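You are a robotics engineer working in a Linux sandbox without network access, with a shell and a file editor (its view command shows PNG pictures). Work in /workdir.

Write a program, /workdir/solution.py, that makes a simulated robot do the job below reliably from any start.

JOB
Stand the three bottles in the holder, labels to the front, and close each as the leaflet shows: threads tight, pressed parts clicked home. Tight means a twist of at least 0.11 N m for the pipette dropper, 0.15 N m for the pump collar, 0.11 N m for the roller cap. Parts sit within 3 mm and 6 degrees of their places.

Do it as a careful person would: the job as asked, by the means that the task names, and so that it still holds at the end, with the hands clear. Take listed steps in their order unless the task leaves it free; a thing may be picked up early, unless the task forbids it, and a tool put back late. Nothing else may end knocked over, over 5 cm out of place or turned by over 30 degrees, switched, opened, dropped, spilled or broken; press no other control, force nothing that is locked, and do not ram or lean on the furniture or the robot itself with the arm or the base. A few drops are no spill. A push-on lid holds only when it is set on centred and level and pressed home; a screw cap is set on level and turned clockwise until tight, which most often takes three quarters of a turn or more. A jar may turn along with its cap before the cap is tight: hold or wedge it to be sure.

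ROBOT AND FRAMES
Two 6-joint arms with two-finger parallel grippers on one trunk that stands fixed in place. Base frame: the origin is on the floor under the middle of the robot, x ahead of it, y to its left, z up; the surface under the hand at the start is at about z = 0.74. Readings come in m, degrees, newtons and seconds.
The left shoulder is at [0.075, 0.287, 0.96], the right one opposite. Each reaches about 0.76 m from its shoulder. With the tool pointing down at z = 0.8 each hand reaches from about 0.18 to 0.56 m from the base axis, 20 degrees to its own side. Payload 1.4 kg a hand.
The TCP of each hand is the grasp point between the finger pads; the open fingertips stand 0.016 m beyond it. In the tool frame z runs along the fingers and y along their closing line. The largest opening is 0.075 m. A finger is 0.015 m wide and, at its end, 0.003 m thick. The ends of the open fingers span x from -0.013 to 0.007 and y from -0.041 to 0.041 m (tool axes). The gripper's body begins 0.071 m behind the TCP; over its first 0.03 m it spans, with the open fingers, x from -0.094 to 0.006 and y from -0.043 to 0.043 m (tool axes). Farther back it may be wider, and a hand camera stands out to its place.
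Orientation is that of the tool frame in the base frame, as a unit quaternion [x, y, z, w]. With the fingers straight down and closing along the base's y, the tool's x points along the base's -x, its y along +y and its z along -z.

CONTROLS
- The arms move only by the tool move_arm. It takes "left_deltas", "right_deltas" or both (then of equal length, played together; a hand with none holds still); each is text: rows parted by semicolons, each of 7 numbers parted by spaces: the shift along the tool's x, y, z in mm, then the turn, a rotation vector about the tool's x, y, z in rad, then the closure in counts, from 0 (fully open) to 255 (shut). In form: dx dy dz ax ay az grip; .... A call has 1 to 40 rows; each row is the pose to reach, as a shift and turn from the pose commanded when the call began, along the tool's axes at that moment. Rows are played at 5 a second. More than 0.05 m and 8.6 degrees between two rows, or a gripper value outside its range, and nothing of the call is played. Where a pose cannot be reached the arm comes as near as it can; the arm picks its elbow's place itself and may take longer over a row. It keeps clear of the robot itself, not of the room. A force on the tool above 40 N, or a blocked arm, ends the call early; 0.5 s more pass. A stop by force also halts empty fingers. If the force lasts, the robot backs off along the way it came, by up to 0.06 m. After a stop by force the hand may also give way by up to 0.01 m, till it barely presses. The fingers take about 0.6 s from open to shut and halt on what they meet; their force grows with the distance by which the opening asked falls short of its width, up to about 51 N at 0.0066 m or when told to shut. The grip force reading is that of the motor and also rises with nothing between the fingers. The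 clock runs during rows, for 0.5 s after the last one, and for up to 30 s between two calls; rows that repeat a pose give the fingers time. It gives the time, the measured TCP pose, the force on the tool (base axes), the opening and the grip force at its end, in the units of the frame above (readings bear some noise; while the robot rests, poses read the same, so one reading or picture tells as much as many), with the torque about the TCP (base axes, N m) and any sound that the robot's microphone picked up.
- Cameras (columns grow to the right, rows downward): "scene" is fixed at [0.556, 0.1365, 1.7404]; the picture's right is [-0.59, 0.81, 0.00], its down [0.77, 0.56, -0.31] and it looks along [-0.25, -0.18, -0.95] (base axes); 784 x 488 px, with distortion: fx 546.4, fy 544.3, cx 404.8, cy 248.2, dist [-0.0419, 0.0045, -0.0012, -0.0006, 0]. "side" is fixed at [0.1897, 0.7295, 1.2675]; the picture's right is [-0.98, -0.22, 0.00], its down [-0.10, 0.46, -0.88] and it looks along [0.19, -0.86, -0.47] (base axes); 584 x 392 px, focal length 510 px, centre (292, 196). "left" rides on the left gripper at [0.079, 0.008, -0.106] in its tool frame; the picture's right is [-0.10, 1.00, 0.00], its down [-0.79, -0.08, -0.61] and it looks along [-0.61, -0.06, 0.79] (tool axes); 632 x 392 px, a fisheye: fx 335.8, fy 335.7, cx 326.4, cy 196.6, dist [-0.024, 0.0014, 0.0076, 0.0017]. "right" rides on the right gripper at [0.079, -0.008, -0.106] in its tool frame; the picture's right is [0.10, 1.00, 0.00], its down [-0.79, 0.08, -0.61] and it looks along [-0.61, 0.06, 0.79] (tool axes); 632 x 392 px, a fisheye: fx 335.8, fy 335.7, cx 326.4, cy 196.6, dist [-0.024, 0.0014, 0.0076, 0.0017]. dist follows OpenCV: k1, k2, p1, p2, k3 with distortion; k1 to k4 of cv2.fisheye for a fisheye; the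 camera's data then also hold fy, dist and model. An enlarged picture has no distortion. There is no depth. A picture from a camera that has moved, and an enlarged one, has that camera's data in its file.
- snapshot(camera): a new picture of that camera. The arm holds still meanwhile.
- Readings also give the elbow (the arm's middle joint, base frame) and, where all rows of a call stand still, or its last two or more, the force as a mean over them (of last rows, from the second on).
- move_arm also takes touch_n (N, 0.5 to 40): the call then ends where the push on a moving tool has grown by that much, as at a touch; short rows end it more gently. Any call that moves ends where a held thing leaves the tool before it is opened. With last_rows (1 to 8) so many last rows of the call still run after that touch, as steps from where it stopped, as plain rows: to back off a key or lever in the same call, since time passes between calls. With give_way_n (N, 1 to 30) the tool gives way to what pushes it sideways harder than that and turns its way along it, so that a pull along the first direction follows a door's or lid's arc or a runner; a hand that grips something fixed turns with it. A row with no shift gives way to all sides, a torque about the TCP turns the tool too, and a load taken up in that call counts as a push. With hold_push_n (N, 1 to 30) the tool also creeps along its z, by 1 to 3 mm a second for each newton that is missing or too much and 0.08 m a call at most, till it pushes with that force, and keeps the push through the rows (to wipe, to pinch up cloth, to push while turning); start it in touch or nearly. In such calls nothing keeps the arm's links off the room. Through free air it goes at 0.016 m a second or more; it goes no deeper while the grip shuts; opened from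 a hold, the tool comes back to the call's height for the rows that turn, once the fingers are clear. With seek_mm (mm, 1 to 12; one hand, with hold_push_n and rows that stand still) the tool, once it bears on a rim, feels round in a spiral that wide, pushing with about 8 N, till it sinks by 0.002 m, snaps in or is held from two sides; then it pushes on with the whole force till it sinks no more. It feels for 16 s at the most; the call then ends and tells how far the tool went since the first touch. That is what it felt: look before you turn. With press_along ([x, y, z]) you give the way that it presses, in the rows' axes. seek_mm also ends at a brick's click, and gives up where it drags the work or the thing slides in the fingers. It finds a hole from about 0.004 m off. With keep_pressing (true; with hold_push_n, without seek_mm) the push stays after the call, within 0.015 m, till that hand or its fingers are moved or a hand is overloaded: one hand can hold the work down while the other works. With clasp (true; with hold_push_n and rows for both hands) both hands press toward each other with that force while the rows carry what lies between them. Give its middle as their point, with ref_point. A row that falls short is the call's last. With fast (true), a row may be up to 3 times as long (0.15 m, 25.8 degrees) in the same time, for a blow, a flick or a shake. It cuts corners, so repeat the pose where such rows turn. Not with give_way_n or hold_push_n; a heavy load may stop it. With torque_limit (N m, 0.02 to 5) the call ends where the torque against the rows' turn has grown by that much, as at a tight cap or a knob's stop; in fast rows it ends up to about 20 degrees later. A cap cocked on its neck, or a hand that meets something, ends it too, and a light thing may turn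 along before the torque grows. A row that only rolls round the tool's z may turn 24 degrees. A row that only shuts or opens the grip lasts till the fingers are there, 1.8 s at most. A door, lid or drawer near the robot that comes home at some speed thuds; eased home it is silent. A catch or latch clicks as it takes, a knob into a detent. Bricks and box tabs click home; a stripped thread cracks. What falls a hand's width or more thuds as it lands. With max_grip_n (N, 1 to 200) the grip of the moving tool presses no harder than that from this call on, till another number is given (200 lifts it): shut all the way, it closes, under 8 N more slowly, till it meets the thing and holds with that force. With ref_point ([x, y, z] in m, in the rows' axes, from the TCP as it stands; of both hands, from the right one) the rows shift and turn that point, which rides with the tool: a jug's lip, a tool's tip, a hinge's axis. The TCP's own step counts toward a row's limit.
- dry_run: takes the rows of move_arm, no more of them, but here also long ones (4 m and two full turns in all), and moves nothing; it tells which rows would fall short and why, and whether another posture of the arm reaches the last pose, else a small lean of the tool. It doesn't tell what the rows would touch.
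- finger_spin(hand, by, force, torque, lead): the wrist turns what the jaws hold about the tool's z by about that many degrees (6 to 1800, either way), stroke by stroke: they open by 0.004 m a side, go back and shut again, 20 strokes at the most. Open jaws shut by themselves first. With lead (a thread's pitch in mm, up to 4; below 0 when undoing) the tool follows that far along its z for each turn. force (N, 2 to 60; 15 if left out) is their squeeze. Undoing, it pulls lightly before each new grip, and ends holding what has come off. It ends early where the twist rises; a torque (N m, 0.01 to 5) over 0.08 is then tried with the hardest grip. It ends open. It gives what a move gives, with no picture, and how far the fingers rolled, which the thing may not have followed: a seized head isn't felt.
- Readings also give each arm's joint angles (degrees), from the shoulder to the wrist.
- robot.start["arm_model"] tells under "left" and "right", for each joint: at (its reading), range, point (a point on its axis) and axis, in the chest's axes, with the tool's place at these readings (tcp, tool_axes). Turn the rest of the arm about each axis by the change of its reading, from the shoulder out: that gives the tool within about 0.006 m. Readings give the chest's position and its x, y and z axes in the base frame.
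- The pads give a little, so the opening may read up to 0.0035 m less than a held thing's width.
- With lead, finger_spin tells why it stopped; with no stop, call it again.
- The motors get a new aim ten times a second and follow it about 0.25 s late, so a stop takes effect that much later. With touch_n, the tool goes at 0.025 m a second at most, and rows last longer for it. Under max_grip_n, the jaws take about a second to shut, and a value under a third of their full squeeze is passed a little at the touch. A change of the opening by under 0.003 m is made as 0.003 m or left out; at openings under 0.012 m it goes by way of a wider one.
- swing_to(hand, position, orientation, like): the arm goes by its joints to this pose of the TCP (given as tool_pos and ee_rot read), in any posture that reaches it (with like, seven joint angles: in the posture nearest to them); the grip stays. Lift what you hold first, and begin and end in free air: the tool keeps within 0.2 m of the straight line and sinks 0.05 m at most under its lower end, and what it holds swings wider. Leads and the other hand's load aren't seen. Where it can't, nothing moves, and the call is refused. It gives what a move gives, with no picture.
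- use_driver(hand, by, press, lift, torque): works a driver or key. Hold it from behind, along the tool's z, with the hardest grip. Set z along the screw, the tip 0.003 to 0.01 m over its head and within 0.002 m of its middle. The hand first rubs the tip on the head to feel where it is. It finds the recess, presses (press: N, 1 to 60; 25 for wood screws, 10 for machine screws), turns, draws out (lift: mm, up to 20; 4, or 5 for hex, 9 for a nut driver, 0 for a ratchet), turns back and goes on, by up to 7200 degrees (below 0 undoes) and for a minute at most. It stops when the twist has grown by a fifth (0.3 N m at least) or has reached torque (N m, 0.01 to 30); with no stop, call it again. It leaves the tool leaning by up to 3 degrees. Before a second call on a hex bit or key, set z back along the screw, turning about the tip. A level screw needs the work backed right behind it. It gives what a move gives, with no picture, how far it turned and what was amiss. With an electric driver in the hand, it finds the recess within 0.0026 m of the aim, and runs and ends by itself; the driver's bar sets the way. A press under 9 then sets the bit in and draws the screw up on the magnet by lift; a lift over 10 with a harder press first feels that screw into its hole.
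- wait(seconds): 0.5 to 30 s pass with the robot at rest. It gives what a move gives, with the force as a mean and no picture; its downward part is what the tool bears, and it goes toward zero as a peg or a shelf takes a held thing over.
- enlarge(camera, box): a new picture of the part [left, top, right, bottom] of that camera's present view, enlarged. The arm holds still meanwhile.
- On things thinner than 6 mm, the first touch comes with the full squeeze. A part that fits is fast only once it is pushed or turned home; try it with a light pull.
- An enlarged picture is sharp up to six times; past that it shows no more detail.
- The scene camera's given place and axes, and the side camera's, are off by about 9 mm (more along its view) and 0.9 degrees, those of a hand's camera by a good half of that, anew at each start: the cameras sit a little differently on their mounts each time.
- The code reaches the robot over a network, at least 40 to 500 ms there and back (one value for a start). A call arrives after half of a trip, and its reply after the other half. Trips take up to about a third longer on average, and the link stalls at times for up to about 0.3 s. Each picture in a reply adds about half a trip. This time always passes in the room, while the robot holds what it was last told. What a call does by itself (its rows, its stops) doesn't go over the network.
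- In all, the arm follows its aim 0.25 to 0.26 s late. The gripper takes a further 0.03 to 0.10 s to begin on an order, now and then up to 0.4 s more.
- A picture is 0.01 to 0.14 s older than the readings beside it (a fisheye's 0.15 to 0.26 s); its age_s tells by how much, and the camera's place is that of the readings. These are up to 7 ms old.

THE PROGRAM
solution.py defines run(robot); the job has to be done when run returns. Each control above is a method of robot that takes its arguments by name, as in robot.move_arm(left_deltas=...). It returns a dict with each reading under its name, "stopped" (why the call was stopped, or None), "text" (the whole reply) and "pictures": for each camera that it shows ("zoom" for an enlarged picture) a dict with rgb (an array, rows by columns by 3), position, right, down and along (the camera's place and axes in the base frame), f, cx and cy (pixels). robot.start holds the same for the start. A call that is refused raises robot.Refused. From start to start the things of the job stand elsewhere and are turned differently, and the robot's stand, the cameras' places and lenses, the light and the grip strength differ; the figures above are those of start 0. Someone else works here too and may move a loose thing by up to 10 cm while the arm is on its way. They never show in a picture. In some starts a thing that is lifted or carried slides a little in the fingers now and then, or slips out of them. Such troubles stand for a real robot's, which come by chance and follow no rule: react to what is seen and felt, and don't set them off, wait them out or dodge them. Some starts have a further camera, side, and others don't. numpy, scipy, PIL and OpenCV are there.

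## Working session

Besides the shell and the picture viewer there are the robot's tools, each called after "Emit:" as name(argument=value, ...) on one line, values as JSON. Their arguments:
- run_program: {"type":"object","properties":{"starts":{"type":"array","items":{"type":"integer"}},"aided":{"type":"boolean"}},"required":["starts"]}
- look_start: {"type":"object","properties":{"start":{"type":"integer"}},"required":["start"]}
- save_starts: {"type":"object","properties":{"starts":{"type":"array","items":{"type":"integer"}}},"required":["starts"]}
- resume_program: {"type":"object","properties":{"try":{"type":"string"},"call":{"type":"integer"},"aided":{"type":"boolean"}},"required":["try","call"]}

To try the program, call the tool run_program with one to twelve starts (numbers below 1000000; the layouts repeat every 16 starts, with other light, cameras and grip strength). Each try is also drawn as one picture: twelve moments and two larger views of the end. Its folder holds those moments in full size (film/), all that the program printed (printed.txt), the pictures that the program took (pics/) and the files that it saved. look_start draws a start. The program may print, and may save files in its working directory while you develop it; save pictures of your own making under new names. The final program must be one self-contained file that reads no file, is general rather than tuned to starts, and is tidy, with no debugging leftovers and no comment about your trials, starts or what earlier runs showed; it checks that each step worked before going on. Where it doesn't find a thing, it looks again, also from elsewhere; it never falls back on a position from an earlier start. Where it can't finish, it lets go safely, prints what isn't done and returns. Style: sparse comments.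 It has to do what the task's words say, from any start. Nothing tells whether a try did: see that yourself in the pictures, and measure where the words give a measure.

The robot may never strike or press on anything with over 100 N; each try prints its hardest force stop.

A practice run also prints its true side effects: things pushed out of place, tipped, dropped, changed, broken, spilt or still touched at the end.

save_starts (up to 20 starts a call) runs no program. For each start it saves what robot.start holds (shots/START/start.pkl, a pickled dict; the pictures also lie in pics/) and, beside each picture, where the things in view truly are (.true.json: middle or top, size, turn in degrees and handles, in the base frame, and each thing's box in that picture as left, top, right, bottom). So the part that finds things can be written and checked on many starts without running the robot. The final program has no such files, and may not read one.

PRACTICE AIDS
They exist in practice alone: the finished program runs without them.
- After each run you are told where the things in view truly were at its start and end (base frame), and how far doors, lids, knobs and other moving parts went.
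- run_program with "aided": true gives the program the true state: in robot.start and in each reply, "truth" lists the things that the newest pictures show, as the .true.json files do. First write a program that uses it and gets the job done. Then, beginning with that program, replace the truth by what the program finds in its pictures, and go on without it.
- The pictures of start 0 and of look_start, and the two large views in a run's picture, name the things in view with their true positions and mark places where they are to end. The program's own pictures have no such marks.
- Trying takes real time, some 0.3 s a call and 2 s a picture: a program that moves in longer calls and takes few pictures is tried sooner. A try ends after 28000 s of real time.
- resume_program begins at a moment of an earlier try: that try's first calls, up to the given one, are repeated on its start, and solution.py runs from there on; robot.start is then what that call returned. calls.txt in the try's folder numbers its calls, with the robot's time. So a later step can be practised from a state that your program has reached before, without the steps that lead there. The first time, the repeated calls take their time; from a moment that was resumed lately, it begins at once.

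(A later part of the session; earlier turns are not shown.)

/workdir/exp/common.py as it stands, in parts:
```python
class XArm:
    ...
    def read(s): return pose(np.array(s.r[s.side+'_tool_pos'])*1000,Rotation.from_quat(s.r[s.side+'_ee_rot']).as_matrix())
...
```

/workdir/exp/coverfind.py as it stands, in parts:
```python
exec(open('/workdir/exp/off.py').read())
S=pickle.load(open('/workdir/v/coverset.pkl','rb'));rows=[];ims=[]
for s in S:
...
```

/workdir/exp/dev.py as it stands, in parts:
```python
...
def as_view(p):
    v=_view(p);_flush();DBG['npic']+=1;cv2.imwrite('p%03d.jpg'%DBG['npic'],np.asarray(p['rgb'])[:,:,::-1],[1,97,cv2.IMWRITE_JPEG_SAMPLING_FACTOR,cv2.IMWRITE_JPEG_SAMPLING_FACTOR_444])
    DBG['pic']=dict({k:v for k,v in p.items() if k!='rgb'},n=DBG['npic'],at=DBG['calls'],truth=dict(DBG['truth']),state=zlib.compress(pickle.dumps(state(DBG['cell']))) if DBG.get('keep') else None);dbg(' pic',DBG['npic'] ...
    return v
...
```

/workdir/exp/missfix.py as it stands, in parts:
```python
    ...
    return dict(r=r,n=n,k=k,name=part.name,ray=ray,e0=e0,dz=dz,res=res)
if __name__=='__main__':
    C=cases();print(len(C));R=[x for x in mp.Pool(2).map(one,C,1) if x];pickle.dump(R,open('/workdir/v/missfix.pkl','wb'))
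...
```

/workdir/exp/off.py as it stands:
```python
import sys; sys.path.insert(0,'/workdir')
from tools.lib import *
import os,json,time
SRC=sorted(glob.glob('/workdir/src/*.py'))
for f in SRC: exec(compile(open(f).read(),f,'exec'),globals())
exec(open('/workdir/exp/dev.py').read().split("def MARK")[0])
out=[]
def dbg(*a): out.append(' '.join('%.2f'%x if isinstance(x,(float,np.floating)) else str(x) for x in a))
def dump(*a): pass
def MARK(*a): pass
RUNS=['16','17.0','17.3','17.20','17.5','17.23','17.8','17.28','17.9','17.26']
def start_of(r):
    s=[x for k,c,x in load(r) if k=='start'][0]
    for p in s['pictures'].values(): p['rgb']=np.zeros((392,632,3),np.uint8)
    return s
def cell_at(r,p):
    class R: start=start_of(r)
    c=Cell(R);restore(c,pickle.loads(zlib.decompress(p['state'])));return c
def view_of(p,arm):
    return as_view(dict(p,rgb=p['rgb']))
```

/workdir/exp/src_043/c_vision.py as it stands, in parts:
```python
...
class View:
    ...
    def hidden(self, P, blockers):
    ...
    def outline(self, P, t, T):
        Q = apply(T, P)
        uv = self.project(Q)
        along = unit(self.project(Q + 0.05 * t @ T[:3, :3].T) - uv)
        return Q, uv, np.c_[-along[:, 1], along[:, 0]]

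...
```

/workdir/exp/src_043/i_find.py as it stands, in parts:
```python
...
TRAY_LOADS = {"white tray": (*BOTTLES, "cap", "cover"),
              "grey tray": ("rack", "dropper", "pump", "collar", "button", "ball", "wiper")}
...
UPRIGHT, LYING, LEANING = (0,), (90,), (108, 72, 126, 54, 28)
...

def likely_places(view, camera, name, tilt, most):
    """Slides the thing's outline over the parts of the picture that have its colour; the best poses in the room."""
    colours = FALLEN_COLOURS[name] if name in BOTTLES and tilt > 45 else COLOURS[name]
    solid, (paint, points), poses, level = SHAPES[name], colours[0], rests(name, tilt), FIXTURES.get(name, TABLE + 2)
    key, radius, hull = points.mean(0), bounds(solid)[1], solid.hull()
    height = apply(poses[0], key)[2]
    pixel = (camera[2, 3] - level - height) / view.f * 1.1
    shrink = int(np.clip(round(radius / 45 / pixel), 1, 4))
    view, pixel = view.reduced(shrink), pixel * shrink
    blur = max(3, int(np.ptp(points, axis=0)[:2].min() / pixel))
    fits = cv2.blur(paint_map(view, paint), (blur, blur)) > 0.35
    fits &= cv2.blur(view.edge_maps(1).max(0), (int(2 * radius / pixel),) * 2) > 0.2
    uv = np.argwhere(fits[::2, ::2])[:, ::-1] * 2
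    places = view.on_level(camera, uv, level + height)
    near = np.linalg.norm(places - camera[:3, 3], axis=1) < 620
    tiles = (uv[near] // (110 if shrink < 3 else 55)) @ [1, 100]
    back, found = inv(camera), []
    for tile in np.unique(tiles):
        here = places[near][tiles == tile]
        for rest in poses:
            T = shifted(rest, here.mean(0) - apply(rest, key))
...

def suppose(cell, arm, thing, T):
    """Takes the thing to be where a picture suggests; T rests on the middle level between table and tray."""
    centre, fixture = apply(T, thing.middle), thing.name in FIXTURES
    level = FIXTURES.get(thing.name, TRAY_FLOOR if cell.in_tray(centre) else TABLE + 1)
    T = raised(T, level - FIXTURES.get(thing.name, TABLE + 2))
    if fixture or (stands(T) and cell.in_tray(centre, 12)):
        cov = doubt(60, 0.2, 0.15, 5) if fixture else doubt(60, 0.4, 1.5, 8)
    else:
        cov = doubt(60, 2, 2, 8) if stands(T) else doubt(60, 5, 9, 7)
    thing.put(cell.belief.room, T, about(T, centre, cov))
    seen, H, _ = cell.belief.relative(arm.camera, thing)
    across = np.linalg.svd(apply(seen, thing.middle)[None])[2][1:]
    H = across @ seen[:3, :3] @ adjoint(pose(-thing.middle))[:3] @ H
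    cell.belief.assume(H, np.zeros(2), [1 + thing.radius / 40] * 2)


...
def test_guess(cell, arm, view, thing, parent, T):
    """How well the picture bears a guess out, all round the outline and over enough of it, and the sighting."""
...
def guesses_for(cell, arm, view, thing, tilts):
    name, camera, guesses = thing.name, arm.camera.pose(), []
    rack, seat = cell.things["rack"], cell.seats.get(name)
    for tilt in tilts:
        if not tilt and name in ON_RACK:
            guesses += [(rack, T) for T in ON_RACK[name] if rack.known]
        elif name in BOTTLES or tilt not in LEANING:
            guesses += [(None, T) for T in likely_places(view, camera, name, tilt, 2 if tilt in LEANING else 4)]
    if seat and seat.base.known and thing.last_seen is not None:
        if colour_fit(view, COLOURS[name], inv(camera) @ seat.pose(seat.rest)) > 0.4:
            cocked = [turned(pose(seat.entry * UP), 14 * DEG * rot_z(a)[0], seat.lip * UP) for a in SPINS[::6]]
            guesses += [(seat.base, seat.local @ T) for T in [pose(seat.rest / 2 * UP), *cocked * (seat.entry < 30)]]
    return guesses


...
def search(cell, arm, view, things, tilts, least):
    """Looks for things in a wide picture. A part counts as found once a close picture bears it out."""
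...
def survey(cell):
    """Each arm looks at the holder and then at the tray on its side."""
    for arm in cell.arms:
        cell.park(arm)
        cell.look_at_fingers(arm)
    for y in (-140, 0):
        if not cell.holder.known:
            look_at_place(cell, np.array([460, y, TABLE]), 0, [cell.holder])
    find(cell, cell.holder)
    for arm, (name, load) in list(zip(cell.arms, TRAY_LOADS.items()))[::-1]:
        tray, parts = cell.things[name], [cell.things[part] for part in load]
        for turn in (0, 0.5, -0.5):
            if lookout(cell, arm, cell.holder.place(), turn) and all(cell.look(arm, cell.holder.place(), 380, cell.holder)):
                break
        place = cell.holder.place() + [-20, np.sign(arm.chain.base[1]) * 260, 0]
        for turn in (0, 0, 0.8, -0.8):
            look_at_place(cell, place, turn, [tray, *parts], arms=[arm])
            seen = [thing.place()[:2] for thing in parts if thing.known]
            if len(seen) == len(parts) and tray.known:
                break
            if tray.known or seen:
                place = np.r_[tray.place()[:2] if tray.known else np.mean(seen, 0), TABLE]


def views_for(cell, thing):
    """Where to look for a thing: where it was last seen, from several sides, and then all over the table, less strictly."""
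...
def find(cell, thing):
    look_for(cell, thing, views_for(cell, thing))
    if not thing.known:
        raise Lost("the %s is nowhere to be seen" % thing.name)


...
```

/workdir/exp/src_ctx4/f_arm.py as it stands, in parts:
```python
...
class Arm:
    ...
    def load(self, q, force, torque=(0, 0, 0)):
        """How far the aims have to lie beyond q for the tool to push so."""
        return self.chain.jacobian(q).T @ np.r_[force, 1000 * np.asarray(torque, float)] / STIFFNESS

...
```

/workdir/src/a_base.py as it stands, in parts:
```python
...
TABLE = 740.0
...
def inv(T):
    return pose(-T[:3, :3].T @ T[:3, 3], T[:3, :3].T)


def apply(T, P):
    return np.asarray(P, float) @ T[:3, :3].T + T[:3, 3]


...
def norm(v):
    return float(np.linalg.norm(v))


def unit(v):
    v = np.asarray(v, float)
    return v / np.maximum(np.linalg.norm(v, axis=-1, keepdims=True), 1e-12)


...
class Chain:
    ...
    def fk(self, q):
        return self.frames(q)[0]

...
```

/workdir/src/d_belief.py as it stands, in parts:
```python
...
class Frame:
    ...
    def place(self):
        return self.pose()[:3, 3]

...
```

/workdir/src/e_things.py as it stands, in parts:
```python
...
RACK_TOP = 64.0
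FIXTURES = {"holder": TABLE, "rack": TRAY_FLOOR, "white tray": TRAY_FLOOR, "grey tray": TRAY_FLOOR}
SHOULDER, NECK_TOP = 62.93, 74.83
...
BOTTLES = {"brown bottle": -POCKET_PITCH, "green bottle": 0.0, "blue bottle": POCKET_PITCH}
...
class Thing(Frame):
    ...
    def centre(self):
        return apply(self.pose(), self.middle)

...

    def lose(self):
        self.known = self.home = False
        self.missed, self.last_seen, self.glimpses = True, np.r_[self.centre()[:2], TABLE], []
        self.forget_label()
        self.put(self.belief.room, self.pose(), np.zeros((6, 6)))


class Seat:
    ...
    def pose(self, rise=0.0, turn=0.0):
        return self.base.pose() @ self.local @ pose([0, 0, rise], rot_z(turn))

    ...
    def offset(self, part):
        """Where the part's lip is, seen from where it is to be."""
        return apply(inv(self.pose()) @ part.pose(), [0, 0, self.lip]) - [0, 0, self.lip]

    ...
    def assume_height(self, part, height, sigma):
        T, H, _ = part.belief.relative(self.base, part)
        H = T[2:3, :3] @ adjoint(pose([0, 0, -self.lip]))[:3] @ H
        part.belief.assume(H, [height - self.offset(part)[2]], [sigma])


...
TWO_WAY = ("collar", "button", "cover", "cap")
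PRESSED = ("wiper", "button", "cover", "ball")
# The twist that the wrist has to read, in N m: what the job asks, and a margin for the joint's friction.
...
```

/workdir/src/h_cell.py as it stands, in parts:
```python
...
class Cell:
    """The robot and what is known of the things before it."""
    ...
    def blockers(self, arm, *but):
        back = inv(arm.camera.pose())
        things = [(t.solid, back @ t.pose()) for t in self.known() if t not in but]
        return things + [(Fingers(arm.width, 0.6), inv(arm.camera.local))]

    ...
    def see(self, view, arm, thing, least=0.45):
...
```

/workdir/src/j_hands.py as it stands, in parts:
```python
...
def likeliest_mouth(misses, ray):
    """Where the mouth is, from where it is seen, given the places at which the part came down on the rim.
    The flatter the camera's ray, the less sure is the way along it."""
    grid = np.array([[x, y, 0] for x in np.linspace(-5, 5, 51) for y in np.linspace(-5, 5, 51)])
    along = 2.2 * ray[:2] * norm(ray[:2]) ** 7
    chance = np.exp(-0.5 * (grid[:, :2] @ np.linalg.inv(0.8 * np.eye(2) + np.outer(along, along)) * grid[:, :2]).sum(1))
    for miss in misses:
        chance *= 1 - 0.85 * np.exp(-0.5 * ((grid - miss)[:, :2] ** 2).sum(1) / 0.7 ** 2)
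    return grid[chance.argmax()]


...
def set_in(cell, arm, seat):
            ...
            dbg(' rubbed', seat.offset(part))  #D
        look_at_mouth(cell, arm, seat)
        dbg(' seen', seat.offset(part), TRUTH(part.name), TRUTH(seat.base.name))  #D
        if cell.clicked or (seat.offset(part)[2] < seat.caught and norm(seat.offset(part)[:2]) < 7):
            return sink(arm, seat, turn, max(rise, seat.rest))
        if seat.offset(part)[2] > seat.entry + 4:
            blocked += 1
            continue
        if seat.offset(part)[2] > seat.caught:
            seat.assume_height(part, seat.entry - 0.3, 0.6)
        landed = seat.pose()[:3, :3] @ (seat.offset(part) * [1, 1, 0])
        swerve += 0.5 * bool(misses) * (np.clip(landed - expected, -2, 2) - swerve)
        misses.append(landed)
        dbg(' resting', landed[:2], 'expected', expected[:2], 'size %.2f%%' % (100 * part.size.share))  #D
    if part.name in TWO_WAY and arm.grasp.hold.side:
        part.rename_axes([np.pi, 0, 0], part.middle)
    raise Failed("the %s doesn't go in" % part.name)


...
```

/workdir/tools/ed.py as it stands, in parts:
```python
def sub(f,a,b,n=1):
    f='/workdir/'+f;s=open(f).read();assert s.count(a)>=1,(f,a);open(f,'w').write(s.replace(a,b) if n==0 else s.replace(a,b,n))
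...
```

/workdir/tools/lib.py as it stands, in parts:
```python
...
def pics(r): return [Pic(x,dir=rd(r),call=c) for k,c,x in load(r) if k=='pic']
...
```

```bash
cd /workdir && cat > /tmp/t.py <<'EOF'
import pickle,numpy as np
np.set_printoptions(precision=2,suppress=True,linewidth=200)
R=pickle.load(open('/workdir/v/missfix.pkl','rb'))
for lo,hi in((-1,-.62),(-.62,-.45),(-.45,0.2)):
    X=[x for x in R if lo<x['ray'][2]<=hi and x['k']==0];o=[]
    for x in X:
        u=x['ray']*[1,1,0];u/=np.linalg.norm(u);w=np.cross([0,0,1],u);o.append([x['e0']@w,x['e0']@u]+[y[0]@u for y in x['res']])
    o=np.array(o);print(lo,hi,len(X),'rms lateral, along e0, sig0, 1.5, 3',np.sqrt((o**2).mean(0)),'mean',o.mean(0))
from collections import Counter
c={}
for x in R: c[x['r'],x['name']]=max(c.get((x['r'],x['name']),0),x['k']+1)
print({k:v for k,v in c.items() if v>2})
for x in R:
    if c[x['r'],x['name']]>3 and x['name']!='cover':
        u=x['ray']*[1,1,0];u/=np.linalg.norm(u);w=np.cross([0,0,1],u);print(x['r'],x['name'],x['k'],'rz %.2f dz %.1f'%(x['ray'][2],x['dz']),np.array([x['e0']@u,x['e0']@w,x['e0'][2]]))
EOF
python3 /tmp/t.py; sed -n 1,200p src/f_arm.py
```

```text
-1 -0.62 9 rms lateral, along e0, sig0, 1.5, 3 [0.69 1.19 1.08 0.99 1.01] mean [-0.38  0.74  0.56  0.36  0.29]
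-0.62 -0.45 16 rms lateral, along e0, sig0, 1.5, 3 [0.51 1.57 1.18 1.13 1.5 ] mean [ 0.2   0.95  0.64  0.08 -0.23]
-0.45 0.2 10 rms lateral, along e0, sig0, 1.5, 3 [0.4  2.49 2.22 1.45 1.25] mean [0.18 1.15 1.05 0.79 0.4 ]
{('40.100', 'cover'): 8, ('40.100', 'ball'): 5, ('40.111', 'wiper'): 6, ('41.143', 'wiper'): 8, ('52.138', 'cover'): 8, ('52.159', 'cover'): 4}
40.100 ball 0 rz -0.49 dz -1.6 [ 0.51  0.56 -0.51]
40.100 ball 1 rz -0.49 dz -1.2 [ 1.05  0.88 -0.15]
40.100 ball 2 rz -0.48 dz -1.3 [ 0.98  0.65 -0.22]
40.100 ball 3 rz -0.48 dz -1.5 [0.26 1.02 0.59]
40.100 ball 4 rz -0.48 dz -0.9 [0.42 0.18 0.15]
40.111 wiper 0 rz 0.06 dz 0.1 [-1.37 -0.35 -0.31]
40.111 wiper 1 rz 0.08 dz -0.1 [-3.58 -0.22 -0.54]
40.111 wiper 2 rz 0.06 dz 0.3 [-2.56 -0.28 -0.13]
40.111 wiper 3 rz 0.05 dz 0.4 [-0.33 -0.51 -0.  ]
40.111 wiper 4 rz 0.06 dz -0.1 [-0.05  0.25  0.5 ]
40.111 wiper 5 rz 0.06 dz 0.2 [ 0.43  0.52 -0.26]
40.111 wiper 0 rz -0.65 dz -1.3 [ 1.94 -0.03 -1.73]
40.111 wiper 1 rz -0.64 dz -1.3 [ 2.5   0.46 -0.69]
41.143 wiper 0 rz -0.94 dz -0.2 [-0.37 -0.59  0.4 ]
41.143 wiper 1 rz -0.94 dz -0.3 [-0.35 -1.06  0.27]
41.143 wiper 2 rz -0.94 dz -0.5 [0.85 0.2  0.11]
41.143 wiper 3 rz -0.93 dz -0.4 [ 1.15 -0.23  0.13]
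41.143 wiper 4 rz -0.94 dz -0.1 [ 0.29 -0.29  0.54]
41.143 wiper 5 rz -0.93 dz -0.5 [-0.23 -0.46  0.1 ]
41.143 wiper 6 rz -0.93 dz 0.1 [-0.32 -0.31  0.63]
41.143 wiper 7 rz -0.93 dz -0.3 [-0.22 -0.44  0.28]
41.143 wiper 0 rz -0.93 dz -0.6 [ 0.01 -1.03 -0.03]
41.143 wiper 1 rz -0.94 dz -0.3 [ 0.02 -0.29 -0.66]
41.143 wiper 2 rz -0.94 dz -0.5 [ 0.15 -1.08  0.12]
41.143 wiper 0 rz -0.70 dz -0.3 [ 0.6 -0.   0.3]
# ---------------------------------------------------------------- the arms

# Half the width of each joint's dead band, and each joint's stiffness in N mm per radian.
FRICTION = np.array([0.35, 1.2, 1.0, 0.8, 0.6, 0.65]) * DEG
STIFFNESS = np.array([80.0, 80.0, 80.0, 10.0, 10.0, 10.0]) * 1000
LEAD = np.array([0.35, 1.45, 0.95, 1.0, 0.7, 0.65]) * DEG
SAG = np.array([0, 0.2, 0.2, 0, 0, 0]) * DEG
BOTTLE_WEIGHT = 0.9
SHOULDER_ONLY = np.eye(6)[1]
WRIST, WRIST_AND_SHOULDER, ALL_BUT_ENDS = [3, 4], [1, 3, 4], [1, 2, 3, 4]
WIDEST = 75.0


class Arm:
    """One arm. Its moves are lists of joint angles, as read; the belief says where those truly put the hand."""

    def __init__(self, cell, side, start):
        self.cell, self.side = cell, side
        self.chain = Chain(start["arm_model"][side], np.array(start["chest position"]))
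        self.lens = start["pictures"][side]
        self.joints = Joints(cell.belief, self.chain, self.angles(start))
        self.mount = inv(self.chain.fk(self.q)) @ camera_pose(self.lens)
        self.tool = Frame(cell.belief, self.joints, np.eye(4), doubt(0.5, 0.7, 0.3, 0.3))
        self.tool.size = Size(cell.belief, 0.004)
        self.camera = Frame(cell.belief, self.tool, self.mount, doubt(4.5, 6.5, 0.7, 0.7))
        self.width = start[side + "_width"] * 1000
        self.opening = WIDEST
        self.aim = None
        self.drift = np.zeros(6)
        self.grasp = None
        self.knows_fingers = False

    @property
    def q(self):
        return self.joints.q

    @property
    def held(self):
        return self.grasp and self.grasp.part

    def angles(self, reply):
        """The joint readings, sharpened by the tool's reading."""
        q = self.chain.joints(reply[self.side + "_joint angles"])
        T, J = self.chain.fk(q), self.chain.jacobian(q)
        R = Rotation.from_quat(reply[self.side + "_ee_rot"]).as_matrix()
        off = np.r_[np.array(reply[self.side + "_tool_pos"]) * 1000 - T[:3, 3], rotvec(R @ T[:3, :3].T)]
        JW = J.T / np.repeat([0.07, 0.0008], 3) ** 2
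        return q + np.linalg.solve(JW @ J + np.eye(6) / (0.035 * DEG) ** 2, JW @ off)

    def note(self, reply):
        self.joints.moved_to(self.angles(reply))
        self.width = reply[self.side + "_width"] * 1000
        self.squeeze = reply[self.side + "_finger_force"]  #D
        self.force = np.array(reply[self.side + "_force"], float)
        self.torque = np.array(reply[self.side + "_wrist_torque"], float)

    def solve(self, T):
        """The joint readings at which the tool is truly at T."""
        q = self.chain.ik(inv(self.joints.origin()) @ T @ inv(self.tool.local))
        return None if q is None else q - self.joints.offsets()

    def reach(self, T):
        q = self.solve(T)
        if q is None or self.chain.room(q) < -6 * DEG:
            raise Failed("the %s arm can't reach" % self.side)
        return q

    def tool_at(self, q):
        return self.joints.origin() @ self.chain.fk(q + self.joints.offsets()) @ self.tool.local

    def take_aim(self):
        """Rows count from the pose last commanded, which is unknown at the start and after a stop or a drop."""
        T = self.chain.fk(self.q)
        self.aim = self.q
        with suppress(Failed):
            self.cell.call("swing_to", hand=self.side, position=list(T[:3, 3] / 1000),
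                           orientation=list(Rotation.from_matrix(T[:3, :3]).as_quat()))

    def split(self, a, b, scale):
        """The way from one aim to the next, in steps that are short enough for a row each."""
        step = twist(inv(self.chain.fk(a)) @ self.chain.fk(b))
        n = int(max(norm(step[:3]) / 47, norm(step[3:]) / (8.2 * DEG)) / scale) + 1
        stops = np.linspace(a, b, n + 1)
        return [b] if n == 1 else [q for ends in zip(stops, stops[1:]) for q in self.split(*ends, scale)]

    def play(self, aims, openings=None, **options):
        """Sends the motors through the aims."""
        if self.aim is None:
            self.take_aim()
        rows, last = [], self.aim
        for q, opening in zip(aims, openings or [self.opening] * len(aims)):
            q = np.clip(q, self.chain.low + 0.2 * DEG, self.chain.high - 0.2 * DEG)
            rows += [(stop, opening) for stop in self.split(last, q, 3 if options.get("fast") else 1)]
            last = q
        for first in range(0, len(rows), 40):
            back, text = inv(self.chain.fk(self.aim)), []
            for q, self.opening in rows[first:first + 40]:
                closure = round(255 * (1 - self.opening / WIDEST))
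                text.append("%.3f %.3f %.3f %.6f %.6f %.6f %d" % (*twist(back @ self.chain.fk(q)), closure))
            reply = self.cell.call("move_arm", **{self.side + "_deltas": "; ".join(text)}, **options)
            self.aim = q
            dump('move', (self.side, np.array([r[0] for r in rows[first:first + 40]]), self.q, self.force, self.torque, self.width, options, reply['stopped']))  #D
            signs = [sign for sign in ("out of reach", "commanded pose") if sign in reply["text"]]
            signs += ["the fingers are empty"] * bool(self.held and self.width < self.grasp.hold.width - 6)
            if reply["stopped"] or signs:
                self.cell.forget_aims()
                raise Failed("the %s arm was stopped: %s" % (self.side, reply["stopped"] or signs[0]))

    def aim_for(self, q, push=0.0):
        """The aim that holds the joints at q, with what the hand carries, and makes the tool push down so."""
        weight = BOTTLE_WEIGHT if self.held and self.held.name in BOTTLES else 0.0
        return q - SAG + self.chain.jacobian(q)[2] * (weight - push) / STIFFNESS

    def led(self, path, push=0.0):
        """Aims that run ahead of each moving joint by its friction."""
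        at, aim, aims = self.q, self.q, []
        for q in path:
            moves = np.abs(q - at) > 0.15 * DEG
            aim = np.where(moves, q + LEAD * np.sign(q - at), aim)
            at = np.where(moves, q, at)
            aims.append(self.aim_for(aim, push))
        return aims

    def follow(self, path):
        aims, self.drift = self.led(path), np.zeros(6)
        if aims:
            self.play(aims + aims[-1:])

    def settle(self, q, joints):
        """Rocks some joints about q less and less, so that they stop amid their dead bands; the others stay."""
        rocked = np.isin(np.arange(6), joints)
        rocking = rocked * FRICTION * [0, 1, -1, -1, 1, 0]
        sizes = np.linspace(3.2, 1.05, 14) if joints == WRIST else np.linspace(3.8, 1.3, 20)
        middle = self.aim_for(np.where(rocked, q, self.q)) - self.drift
        self.play([middle + size * (-1) ** i * rocking for i, size in enumerate([*sizes, 0, 0])], fast=True)
        self.joints.forget(1.0, np.array([0, 1, 1, 0, 0, 1]), 0.4)
        shaken = rocked if joints == WRIST else np.isin(np.arange(6), ALL_BUT_ENDS)
        self.drift += 0.5 * np.clip(self.q - q, -0.7 * DEG, 0.7 * DEG) * shaken
        dbg('  settle', joints, (self.q - q) / DEG)  #D

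    def nudged(self, point, target, free):
        """Joint angles that bring a point of the tool to the target, or to its height, by some joints only."""
        q = self.q.copy()
        for _ in range(4):
            at = apply(self.tool_at(q), point)
            J = np.array([apply(self.tool_at(q + 1e-4 * np.eye(6)[j]), point) - at for j in free]).T / 1e-4
            q[free] += np.linalg.lstsq(J[-len(free):], (target - at)[-len(free):], rcond=0.02)[0]
        return q

    def steps(self, a, b, step):
        """Joint angles evenly between two postures."""
        x = twist(inv(self.chain.fk(a)) @ self.chain.fk(b))
        n = int(max(norm(x[:3]) / step, norm(x[3:]) / (7.5 * DEG)) + 0.9)
        return [a + (b - a) * (i + 1) / n for i in range(n)]

    def line(self, T, step=12.0):
        """Joint angles along the straight way to T."""
        A = self.tool.pose()
        x = twist(inv(A) @ T)
        n = int(max(norm(x[:3]) / step, norm(x[3:]) / (6 * DEG))) + 1
        return [self.reach(between(A, T, (i + 1) / n)) for i in range(n)]

    def picture(self, point, span):
        """An enlarged picture that is about span wide at the point."""
        x, y, z = apply(inv(self.camera.pose()), point)
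        size = np.array(self.lens["rgb"].shape[1::-1])
        angle = np.arctan2(np.hypot(x, y), z)
        bent = angle * (1 + np.polyval([*self.lens["dist"][::-1], 0], angle ** 2))
        middle = self.lens["f"] * bent * unit([x, y]) + [self.lens["cx"], self.lens["cy"]]
        share = np.clip(2 * self.lens["f"] * np.arctan(span / 2 / norm([x, y, z])) / size[0], 1 / 6, 0.75)
        half = size * share / 2
        middle = np.clip(middle, [half[0], 8], size - [half[0], 8])
        half[1] = min(half[1], middle[1], size[1] - middle[1])
        box = [int(v) for v in (*(middle - half), *(middle + half))]
        for _ in range(2):
            picture = self.cell.call("enlarge", camera=self.side, box=box)["pictures"]["zoom"]
            if norm((camera_pose(picture) - self.chain.fk(self.q) @ self.mount)[:3, 3]) < 2.2:
                break
            dbg('  STILL MOVING', (camera_pose(picture) - self.chain.fk(self.q) @ self.mount)[:3, 3])  #D
            self.cell.call("wait", seconds=0.5)
        return as_view(picture)
```

```bash
cd /workdir && awk '/===== held cover/{f=1} f' runs/052_start138/log.txt | grep -v "  pic\| pic \|holder\|settle\|  fit\|line up\| turn " | sed -n 24,60p | cut -c1-250
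```

```text
[440]  rubbed [ 1.4   0.85 14.54]
[441]  seen [ 1.88  0.01 15.43] <cover [ 481 -113  834  881] y-122 t1> <green  [ 482 -115  754  828] y-63 t0>
[441]  resting [ 0.67 -1.53] expected [ 1.15 -1.81] size -0.55%
[449]  swung in [-2.03 -0.22 15.04] entry 16.900 [-5.2  5.5  2.5] lag [ 0.07  1.96 -0.19  0.   -0.09  0.05]
[450]  rubbed [-1.53  0.69 14.82]
[451]  seen [-1.98 -0.11 15.47] <cover [ 479 -111  834  882] y-122 t1> <green  [ 482 -115  754  829] y-63 t1>
[451]  resting [-1.09  1.9 ] expected [-0.71  1.7 ] size -0.54%
[459]  swung in [ 0.84  1.57 14.99] entry 16.900 [-8.1  7.6  2.1] lag [-0.03  1.95 -0.17 -0.03  0.13 -0.04]
[460]  rubbed [ 1.2   0.78 14.6 ]
[461]  seen [ 2.06  1.28 14.8 ] <cover [ 481 -113  834  881] y-122 t1> <green  [ 482 -115  754  828] y-66 t0>
[461]  resting [ 1.81 -1.05] expected [ 2.15 -0.2 ] size -0.57%
[461] TROUBLE the cover doesn't go in
[464]   TEXT ['heard: snap']
[467]  put down 50.949 [-3.4  0.5  9.4] <cover [538 119 799 859] y-102 t27>
[469]  left cover [570.78 104.33 794.95] [ 0.    0.   -5.23] <cover [587  75 742 791] y-120 t86>
[473] ===== cover t=1007 real 1367
[473] PLAN direct cover 3.785 here 0.443 there 0.017
[473] PLAN cover 3.785 left h 26 lean 40 spin 340 bank 0 via None
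[475]   NOT SEEN cover  sup 0.20 weak 0.13 n 234 surprise 4.3 [ 6.94 14.26  4.56  0.57  0.94  1.46] size -0.6%
[475] TROUBLE the cover isn't where it should be
[481] ===== cover t=1018 real 1374
[482] LOOK left [570.78 104.33 740.  ] ['cover']
[483]   NOT SEEN rack
[483]   NOT SEEN grey tray
[483]  guesses (0, 90, 108, 72, 126, 54, 28) [('cover', 0.64, [801.0, 54.0], 0), ('cover', 0.62, [749.0, -138.0], 0), ('cover', 0.51, [785.0, -57.0], 0), ('cover', 0.42, [793.0, -50.0], 90)]
[484]   STILL MOVING [-1.73  0.08  2.  ]
[486]  rivals [('cover', 0.0, 0)]
[487]  rivals [('cover', 0.0, 0)]
[488]  rivals [('cover', 0.0, 0), ('cover', 0.16, 90)]
[489] LOOK left [570.78 104.33 740.  ] ['cover']
[490]   NOT SEEN rack
[490]   NOT SEEN grey tray
[490]  guesses (0, 90, 108, 72, 126, 54, 28) [('cover', 0.55, [799.0, -47.0], 0), ('cover', 0.5, [814.0, 59.0], 0), ('cover', 0.45, [599.0, 76.0], 90), ('cover', 0.45, [603.0, 75.0], 90), ('cover', 0.43, [807.0, -48.0], 90), ('cover', 0.41, [731.0, 2
[491]  rivals [('cover', 0.0, 0), ('cover', 0.38, 90)]
[492]  rivals [('cover', 0.32, 0)]
[493]  rivals [('cover', 0.52, 90), ('cover', 0.51, 90)]
[494]  rivals [('cover', 0.36, 0)]
```

```bash
cd /workdir && sed -n 459,468p runs/052_start138/calls.txt | cut -c1-420; cat > /tmp/t.py <<'EOF'
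exec(open('/workdir/exp/off.py').read())
L=load('52.138');c=Cell(type('R',(),dict(start=start_of('52.138'))))
for k,n,x in L:
    if k=='move' and 458<n<469:
        a=c.arms[x[0]=='right'];print(n,x[0],'aims',[np.round(a.chain.fk(q)[:3,3]).astype(int).tolist() for q in x[1][[0,1,2,3,-1] if len(x[1])>4 else slice(None)]],'end',a.chain.fk(x[2])[:3,3],x[3],x[5])
    if k=='pic' and 458<n<471: print(n,'pic',x['n'],{t:(np.round(np.array(x['truth'][t]['centre'])*1000).tolist(),x['truth'][t]['tilt']) for t in('cover','green bottle','button') if t in x['truth']})
EOF
python3 /tmp/t.py
```

```text
459 977.7 s move_arm
460 981.0 s move_arm
461 981.3 s enlarge
462 983.4 s wait
463 984.6 s swing_to
464 988.8 s move_arm
465 989.1 s enlarge
466 992.2 s move_arm
467 996.5 s move_arm
468 998.5 s move_arm
459 left aims [[480, -111, 890], [479, -111, 885], [479, -110, 880], [478, -109, 875], [476, -107, 854]] end [ 477.43 -108.83  872.19] [-8.1  7.6  2.1] 31.7
460 left aims [[464, -95, 844], [480, -107, 853], [461, -102, 845], [475, -96, 848], [470, -102, 848]] end [ 476.8  -109.59  871.82] [-1.   1.5  3.8] 31.7
461 pic 165 {'cover': ([484.0, -115.0, 886.0], 2), 'green bottle': ([482.0, -115.0, 791.0], 0), 'button': ([483.0, -115.0, 850.0], 0)}
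464 left aims [[479, -112, 918], [478, -110, 943], [492, -77, 937], [501, -43, 939], [475, 156, 796]] end [495.87 140.   836.73] [-2.4  1.4 13.6] 31.7
465 pic 166 {'cover': ([481.0, -113.0, 858.0], 1), 'green bottle': ([482.0, -115.0, 791.0], 0), 'button': ([483.0, -115.0, 850.0], 0)}
466 left aims [[490, 145, 819], [487, 146, 812], [485, 148, 806], [482, 149, 799], [472, 155, 773]] end [512.09 132.99 834.62] [-2.9  1.  14.3] 31.7
467 left aims [[491, 145, 795], [508, 135, 819], [507, 135, 814], [508, 134, 810], [498, 138, 757]] end [541.46 117.29 827.56] [-3.4  0.5  9.4] 31.7
468 left aims [[522, 127, 792], [543, 117, 830], [543, 117, 830], [543, 117, 830]] end [542.82 115.92 830.77] [-2.4  0.8 -0.9] 45.8
```

```bash
cd /workdir && python3 - <<'EOF'
import sys; sys.path.insert(0,'/workdir')
from tools.ed import *
sub('src/e_things.py','''    def lose(self):''','''    def doubt_size(self, camera, share):
        """Allows that it is bigger and farther away, or smaller and nearer, than the camera has made it out to be."""
        way = np.zeros(len(self.belief.cov))
        way[self.at][:3], way[self.size.at] = -(inv(self.pose()) @ camera.pose())[:3, 3], 1
        self.belief.cov += share ** 2 * np.outer(way, way)

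    def lose(self):''')
sub('src/j_hands.py','''        if seat.offset(part)[2] > seat.caught:
            seat.assume_height(part, seat.entry - 0.3, 0.6)
        landed = seat.pose()[:3, :3] @ (seat.offset(part) * [1, 1, 0])
        swerve += 0.5 * bool(misses) * (np.clip(landed - expected, -2, 2) - swerve)
        misses.append(landed)
''','''        seen = landed = seat.pose()[:3, :3] @ (seat.offset(part) * [1, 1, 0])
        if seat.offset(part)[2] > seat.caught:
            part.doubt_size(arm.camera, 0.02 * (part.name == CLEAR))
            seat.assume_height(part, seat.entry - 0.3, 0.6)
            landed = seat.pose()[:3, :3] @ (seat.offset(part) * [1, 1, 0])
        swerve += 0.5 * bool(misses) * (np.clip(seen - expected, -2, 2) - swerve)
        misses = [miss + landed - seen for miss in (*misses, seen)]
''')
sub('src/j_hands.py','''    along = 2.2 * ray[:2] * norm(ray[:2]) ** 7
    chance = np.exp(-0.5 * (grid[:, :2] @ np.linalg.inv(0.8 * np.eye(2)''','''    along = 2.2 * ray[:2] * norm(ray[:2]) ** 3
    chance = np.exp(-0.5 * (grid[:, :2] @ np.linalg.inv(0.7 * np.eye(2)''')
sub('src/e_things.py','''PRESSED = (''','''# Its edges are faint, and those that show through it may be taken for its outline.
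CLEAR = "cover"
PRESSED = (''')
EOF
grep -n "def sub" -A8 tools/ed.py
cat > exp/coverfind2.py <<'EOF'
exec(open('/workdir/exp/off.py').read())
import multiprocessing as mp,inspect
S=pickle.load(open('/workdir/v/coverset.pkl','rb'))
code=open('/workdir/src/i_find.py').read();code=code[code.index('def likely_places'):code.index('def suppose')]
V={}
for name,gate,most,mask in(('now',.2,4,0),('g.08',.08,4,0),('g.08 m10',.08,10,0),('g.08 mask',.08,4,1),('mask m6',.08,6,1)):
    c=code.replace('> 0.2\n    uv','> %g\n    uv'%gate).replace('tilt, most)','tilt, most, blockers)')
    if mask: c=c.replace('    tiles =','    near[near] = ~view.hidden(apply(inv(camera), places[near]), blockers)\n    tiles =')
    g=dict(globals());exec(c,g);V[name]=(g['likely_places'],most)
def one(s):
    cv2.setNumThreads(1)
    p=Pic(s['p']);c=cell_at(s['run'],p);arm=c.arms[s['arm']];v=as_view(dict(p,rgb=p['rgb']));cam=arm.camera.pose()
    if p['n']<4: return
    th=c.things['cover'];th.known=False
    ts=[t for t in c.things.values() if t.name in('white tray',*BOTTLES,'cap') and not t.known]
    search(c,type('A',(),dict(picture=lambda s,*a:v,camera=arm.camera,width=arm.width))(),v,ts,UPRIGHT,.56)
    o=[]
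    for name,(f,most) in V.items():
        t=time.time();G=f(v,cam,'cover',0,most,c.blockers(arm));sc=[test_guess(c,arm,v,th,None,T)[0] for T in G];t=time.time()-t
        hit=[norm((T-s['B'])[:2,3])<8 for T in G]
        o.append([max([x for x,h in zip(sc,hit) if h],default=0),sum(x>.41 for x,h in zip(sc,hit) if not h),max([x for x,h in zip(sc,hit) if not h],default=0),t])
    return s['run'],p['n'],o
if __name__=='__main__':
    R=[x for x in mp.Pool(2).map(one,S,2) if x];E=np.array([x[2] for x in R]);print(len(R))
    for i,n in enumerate(V): print('%-10s found %.2f'%(n,(E[:,i,0]>.41).mean()),'false/pic %.2f'%E[:,i,1].mean(),'best false',np.percentile(E[:,i,2],[90,100]),'time %.1f'%E[:,i,3].mean())
    print([(r,n,np.round(np.array(o)[:,0],2).tolist()) for r,n,o in R if o[-1][0]<=.41])
EOF
time python3 exp/coverfind2.py
```

```text
1:def sub(f,a,b,n=1):
2-    f='/workdir/'+f;s=open(f).read();assert s.count(a)>=1,(f,a);open(f,'w').write(s.replace(a,b) if n==0 else s.replace(a,b,n))
3-def cut(f,a,b,new):
4-    f='/workdir/'+f;s=open(f).read();i=s.index(a);j=s.index(b,i+1) if b else len(s);open(f,'w').write(s[:i]+new+s[j:])
Still running in the background as job /tmp/bash_jobs.1000/3f77fad939fa (pid 14200).
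```

```bash
cat /tmp/bash_jobs.1000/3f77fad939fa/stdout | tail -12 | cut -c1-1500; cat /tmp/bash_jobs.1000/3f77fad939fa/stderr | tail
```

```text
1:def sub(f,a,b,n=1):
2-    f='/workdir/'+f;s=open(f).read();assert s.count(a)>=1,(f,a);open(f,'w').write(s.replace(a,b) if n==0 else s.replace(a,b,n))
3-def cut(f,a,b,new):
4-    f='/workdir/'+f;s=open(f).read();i=s.index(a);j=s.index(b,i+1) if b else len(s);open(f,'w').write(s[:i]+new+s[j:])
181
now        found 0.74 false/pic 0.80 best false [0.63 0.74] time 0.3
g.08       found 0.90 false/pic 0.75 best false [0.63 0.85] time 0.3
g.08 m10   found 0.92 false/pic 1.99 best false [0.64 0.85] time 0.6
g.08 mask  found 0.94 false/pic 1.27 best false [0.64 0.85] time 0.9
mask m6    found 0.94 false/pic 1.93 best false [0.64 0.85] time 1.0
[('35.31', 17, [0.37, 0.37, 0.37, 0.37, 0.37]), ('35.34', 13, [0.0, 0.0, 0.0, 0.0, 0.0]), ('37.70', 14, [0.0, 0.0, 0.0, 0.0, 0.0]), ('38.38', 13, [0.0, 0.0, 0.0, 0.0, 0.0]), ('38.59', 15, [0.0, 0.0, 0.0, 0.0, 0.0]), ('38.59', 26, [0.0, 0.0, 0.0, 0.0, 0.0]), ('38.59', 33, [0.0, 0.0, 0.0, 0.0, 0.0]), ('38.59', 44, [0.0, 0.0, 0.0, 0.0, 0.0]), ('38.68', 12, [0.0, 0.0, 0.0, 0.0, 0.0]), ('39.84', 12, [0.0, 0.0, 0.0, 0.0, 0.0]), ('40.110', 15, [0.0, 0.0, 0.0, 0.0, 0.0])]

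real	17m10.580s
user	31m5.140s
sys	1m54.745s
```

```bash
cd /workdir && python3 - <<'EOF'
import sys; sys.path.insert(0,'/workdir')
from tools.ed import *
sub('src/i_find.py','''(int(2 * radius / pixel),) * 2) > 0.2
''','''(int(2 * radius / pixel),) * 2) > (0.08 if name == CLEAR else 0.2)
''')
sub('src/i_find.py','''                place = np.r_[tray.place()[:2] if tray.known else np.mean(seen, 0), TABLE]
''','''                place = np.r_[tray.place()[:2] if tray.known else np.mean(seen, 0), TABLE]
    for name in TRAY_LOADS["white tray"]:
        find(cell, cell.things[name])
''')
sub('src/i_find.py','''"""Each arm looks at the holder and then at the tray on its side."""''','''"""Each arm looks at the holder and then at the tray on its side. Tall things have to be found before any is moved."""''')
sub('src/i_find.py','''likely_places(view, camera, name, tilt, 2 if tilt in LEANING else 4)]''','''likely_places(view, camera, name, tilt, most)]''')
sub('src/i_find.py','''        elif name in BOTTLES or tilt not in LEANING:
''','''        elif name in BOTTLES or tilt not in LEANING:
            most = 2 if tilt in LEANING else 7 if name == CLEAR else 4
''')
EOF
sed -i 's/likely_places(v,cam,.cover.,0,4)/likely_places(v,cam,"cover",0,7)/' exp/coverfind.py
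cat > /tmp/t.py <<'EOF'
exec(open('/workdir/exp/off.py').read())
r='52.137';P={p['n']:p for p in pics(r)}
for n in(17,25,27,28):
    p=P[n];c=cell_at(r,p);arm=c.arms[0];v=as_view(dict(p,rgb=p['rgb']));th=c.things['cover']
    print(n,[(np.round(T[:2,3]).tolist(),round(test_guess(c,arm,v,th,None,T)[0],2)) for T in likely_places(v,arm.camera.pose(),'cover',0,7)])
EOF
python3 /tmp/t.py; cat exp/m3.py; cat tools/mk.py; grep -n "over cover" runs/052_start138/log.txt runs/040_start100/log.txt
```

```text
17 [([366.0, 147.0], 0.63), ([423.0, 151.0], 0.44), ([502.0, 154.0], 0.55), ([397.0, 64.0], 0.33), ([504.0, 65.0], 0.49), ([438.0, -93.0], 0.0), ([611.0, -113.0], 0.43)]
25 [([510.0, 154.0], 0.0), ([370.0, 147.0], 0.58), ([524.0, 216.0], 0.46), ([433.0, 150.0], 0.0), ([396.0, 74.0], 0.0), ([513.0, 118.0], 0.45), ([352.0, 55.0], 0.4)]
27 [([368.0, 151.0], 0.66), ([508.0, 73.0], 0.0), ([529.0, 76.0], 0.0), ([435.0, 162.0], 0.0), ([507.0, 162.0], 0.0), ([507.0, 41.0], 0.44), ([612.0, -86.0], 0.32)]
28 [([436.0, 172.0], 0.0), ([400.0, 73.0], 0.0), ([609.0, -100.0], 0.0), ([370.0, 156.0], 0.49), ([510.0, 227.0], 0.44), ([538.0, 109.0], 0.32), ([539.0, 227.0], 0.43)]
class Enough(Exception): pass
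_attempt=attempt
def attempt(cell,step,*a):
    t=_attempt(cell,step,*a)
    if t:
        DBG['troubles']=DBG.get('troubles',0)+1;print('[%d]'%DBG['calls'],t)
        if DBG['troubles']>=MAXTROUBLE: raise Enough()
    return t
def run(robot):
    c=begin(robot);DBG['keep']=KEEP
    P={n:18 for n in(*BOTTLES,*CLOSURES) if ONLY is None or n in ONLY};tr={}
    todo=[('survey',lambda:attempt(c,survey))]*(not RESUME)+[('work',lambda:work(c,P,tr)),('inspect',lambda:attempt(c,inspect)),('work2',lambda:work(c,P,tr))]
    steps(c,*todo,('park',lambda:[c.park(a) for a in c.arms]))
    print('not home',[n for n in P if not c.things[n].home],'t=%.0f'%DBG.get('clock',0))
KEEP=True
ONLY=None
MAXTROUBLE=8
import sys,glob,base64
sys.path.insert(0,'/workdir')
from tools.lib import *
# mk.py main.py [run tag]  -> dev solution.py (optionally resumed from a mark)
main=sys.argv[1];res=''
if len(sys.argv)>2:
    L=load(sys.argv[2]);st=[x for k,c,x in L if k=='start'][0];c,x=([(x['at'],(0,x['state'])) for k,c,x in L if k=='pic' and str(x['at'])==sys.argv[3]]+[(c,x) for k,c,x in L if k=='mark' and (x[0]==sys.argv[3] or str(c)==sys.argv[3])])[-1]
    res=base64.b64encode(pickle.dumps((c,st,x[1]))).decode();n=len(open(rd(sys.argv[2])+'/calls.txt').read().strip().split('\n'));last=max(c for k,c,x in L)
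    print('resume',rd(sys.argv[2]),'call',n-last+c)
txt='\n\n'.join(open(f).read() for f in sorted(glob.glob('/workdir/src/*.py'))+['/workdir/exp/dev.py',main])+'\nRESUME=%r\n'%res
compile(txt,'solution.py','exec');open('/workdir/solution.py','w').write(txt)
runs/052_start138/log.txt:722:[389] ===== over cover t=816 real 1082
runs/040_start100/log.txt:772:[416] ===== over cover t=821 real 1082
runs/040_start100/log.txt:1075:[522] ===== over cover t=1045 real 1429
```

```bash
cd /workdir && cat > /tmp/t.py <<'EOF'
exec(open('/workdir/exp/off.py').read())
R=[x for x in pickle.load(open('/workdir/v/missfix.pkl','rb')) if x['name']=='cover' and x['k'] in (0,3)]
for x in R:
    r=x['r'];p=[p for p in pics(r) if p['n']==x['n']][0]
    c=cell_at(r,p);arm=[a for a in c.arms if a.held][0];part=arm.held;seat=c.seats[part.name]
    v=as_view(dict(p,rgb=p['rgb']));tp,tb=p['truth'].get(part.name),p['truth'].get(seat.base.name);u=unit(x['ray']*[1,1,0]);o=[]
    def err(): return (part.centre()-apply(seat.base.pose(),[0,0,37.4])-(np.array(tp['centre'])-tb['centre'])*1000)@u
    for k in range(3):
        c.see(v,arm,seat.base);c.see(v,arm,part);o.append(err())
        if seat.offset(part)[2]>seat.caught: part.doubt_size(arm.camera,.02);seat.assume_height(part,seat.entry-.3,.6)
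    print(r,x['k'],np.array(o),'size %.1f%%'%(100*part.size.share))
EOF
python3 /tmp/t.py && python3 tools/mk.py exp/m3.py
```

```text
40.100 0 [ 2.9  -0.47 -1.36] size -3.7%
40.100 3 [6.11 6.07 6.07] size -1.1%
40.108 0 [-2.58 -0.33 -0.18] size 0.2%
41.115 0 [2.34 1.54 1.45] size -1.2%
50.122 0 [-0.78  0.66  0.92] size -0.2%
52.138 0 [4.6  2.52 2.36] size -1.8%
52.138 3 [5.14 2.94 2.62] size -2.4%
52.142 0 [-2.93  0.41  0.91] size 1.2%
52.159 0 [1.95 2.88 2.96] size -0.4%
52.159 3 [2.91 3.5  3.55] size -0.5%
```

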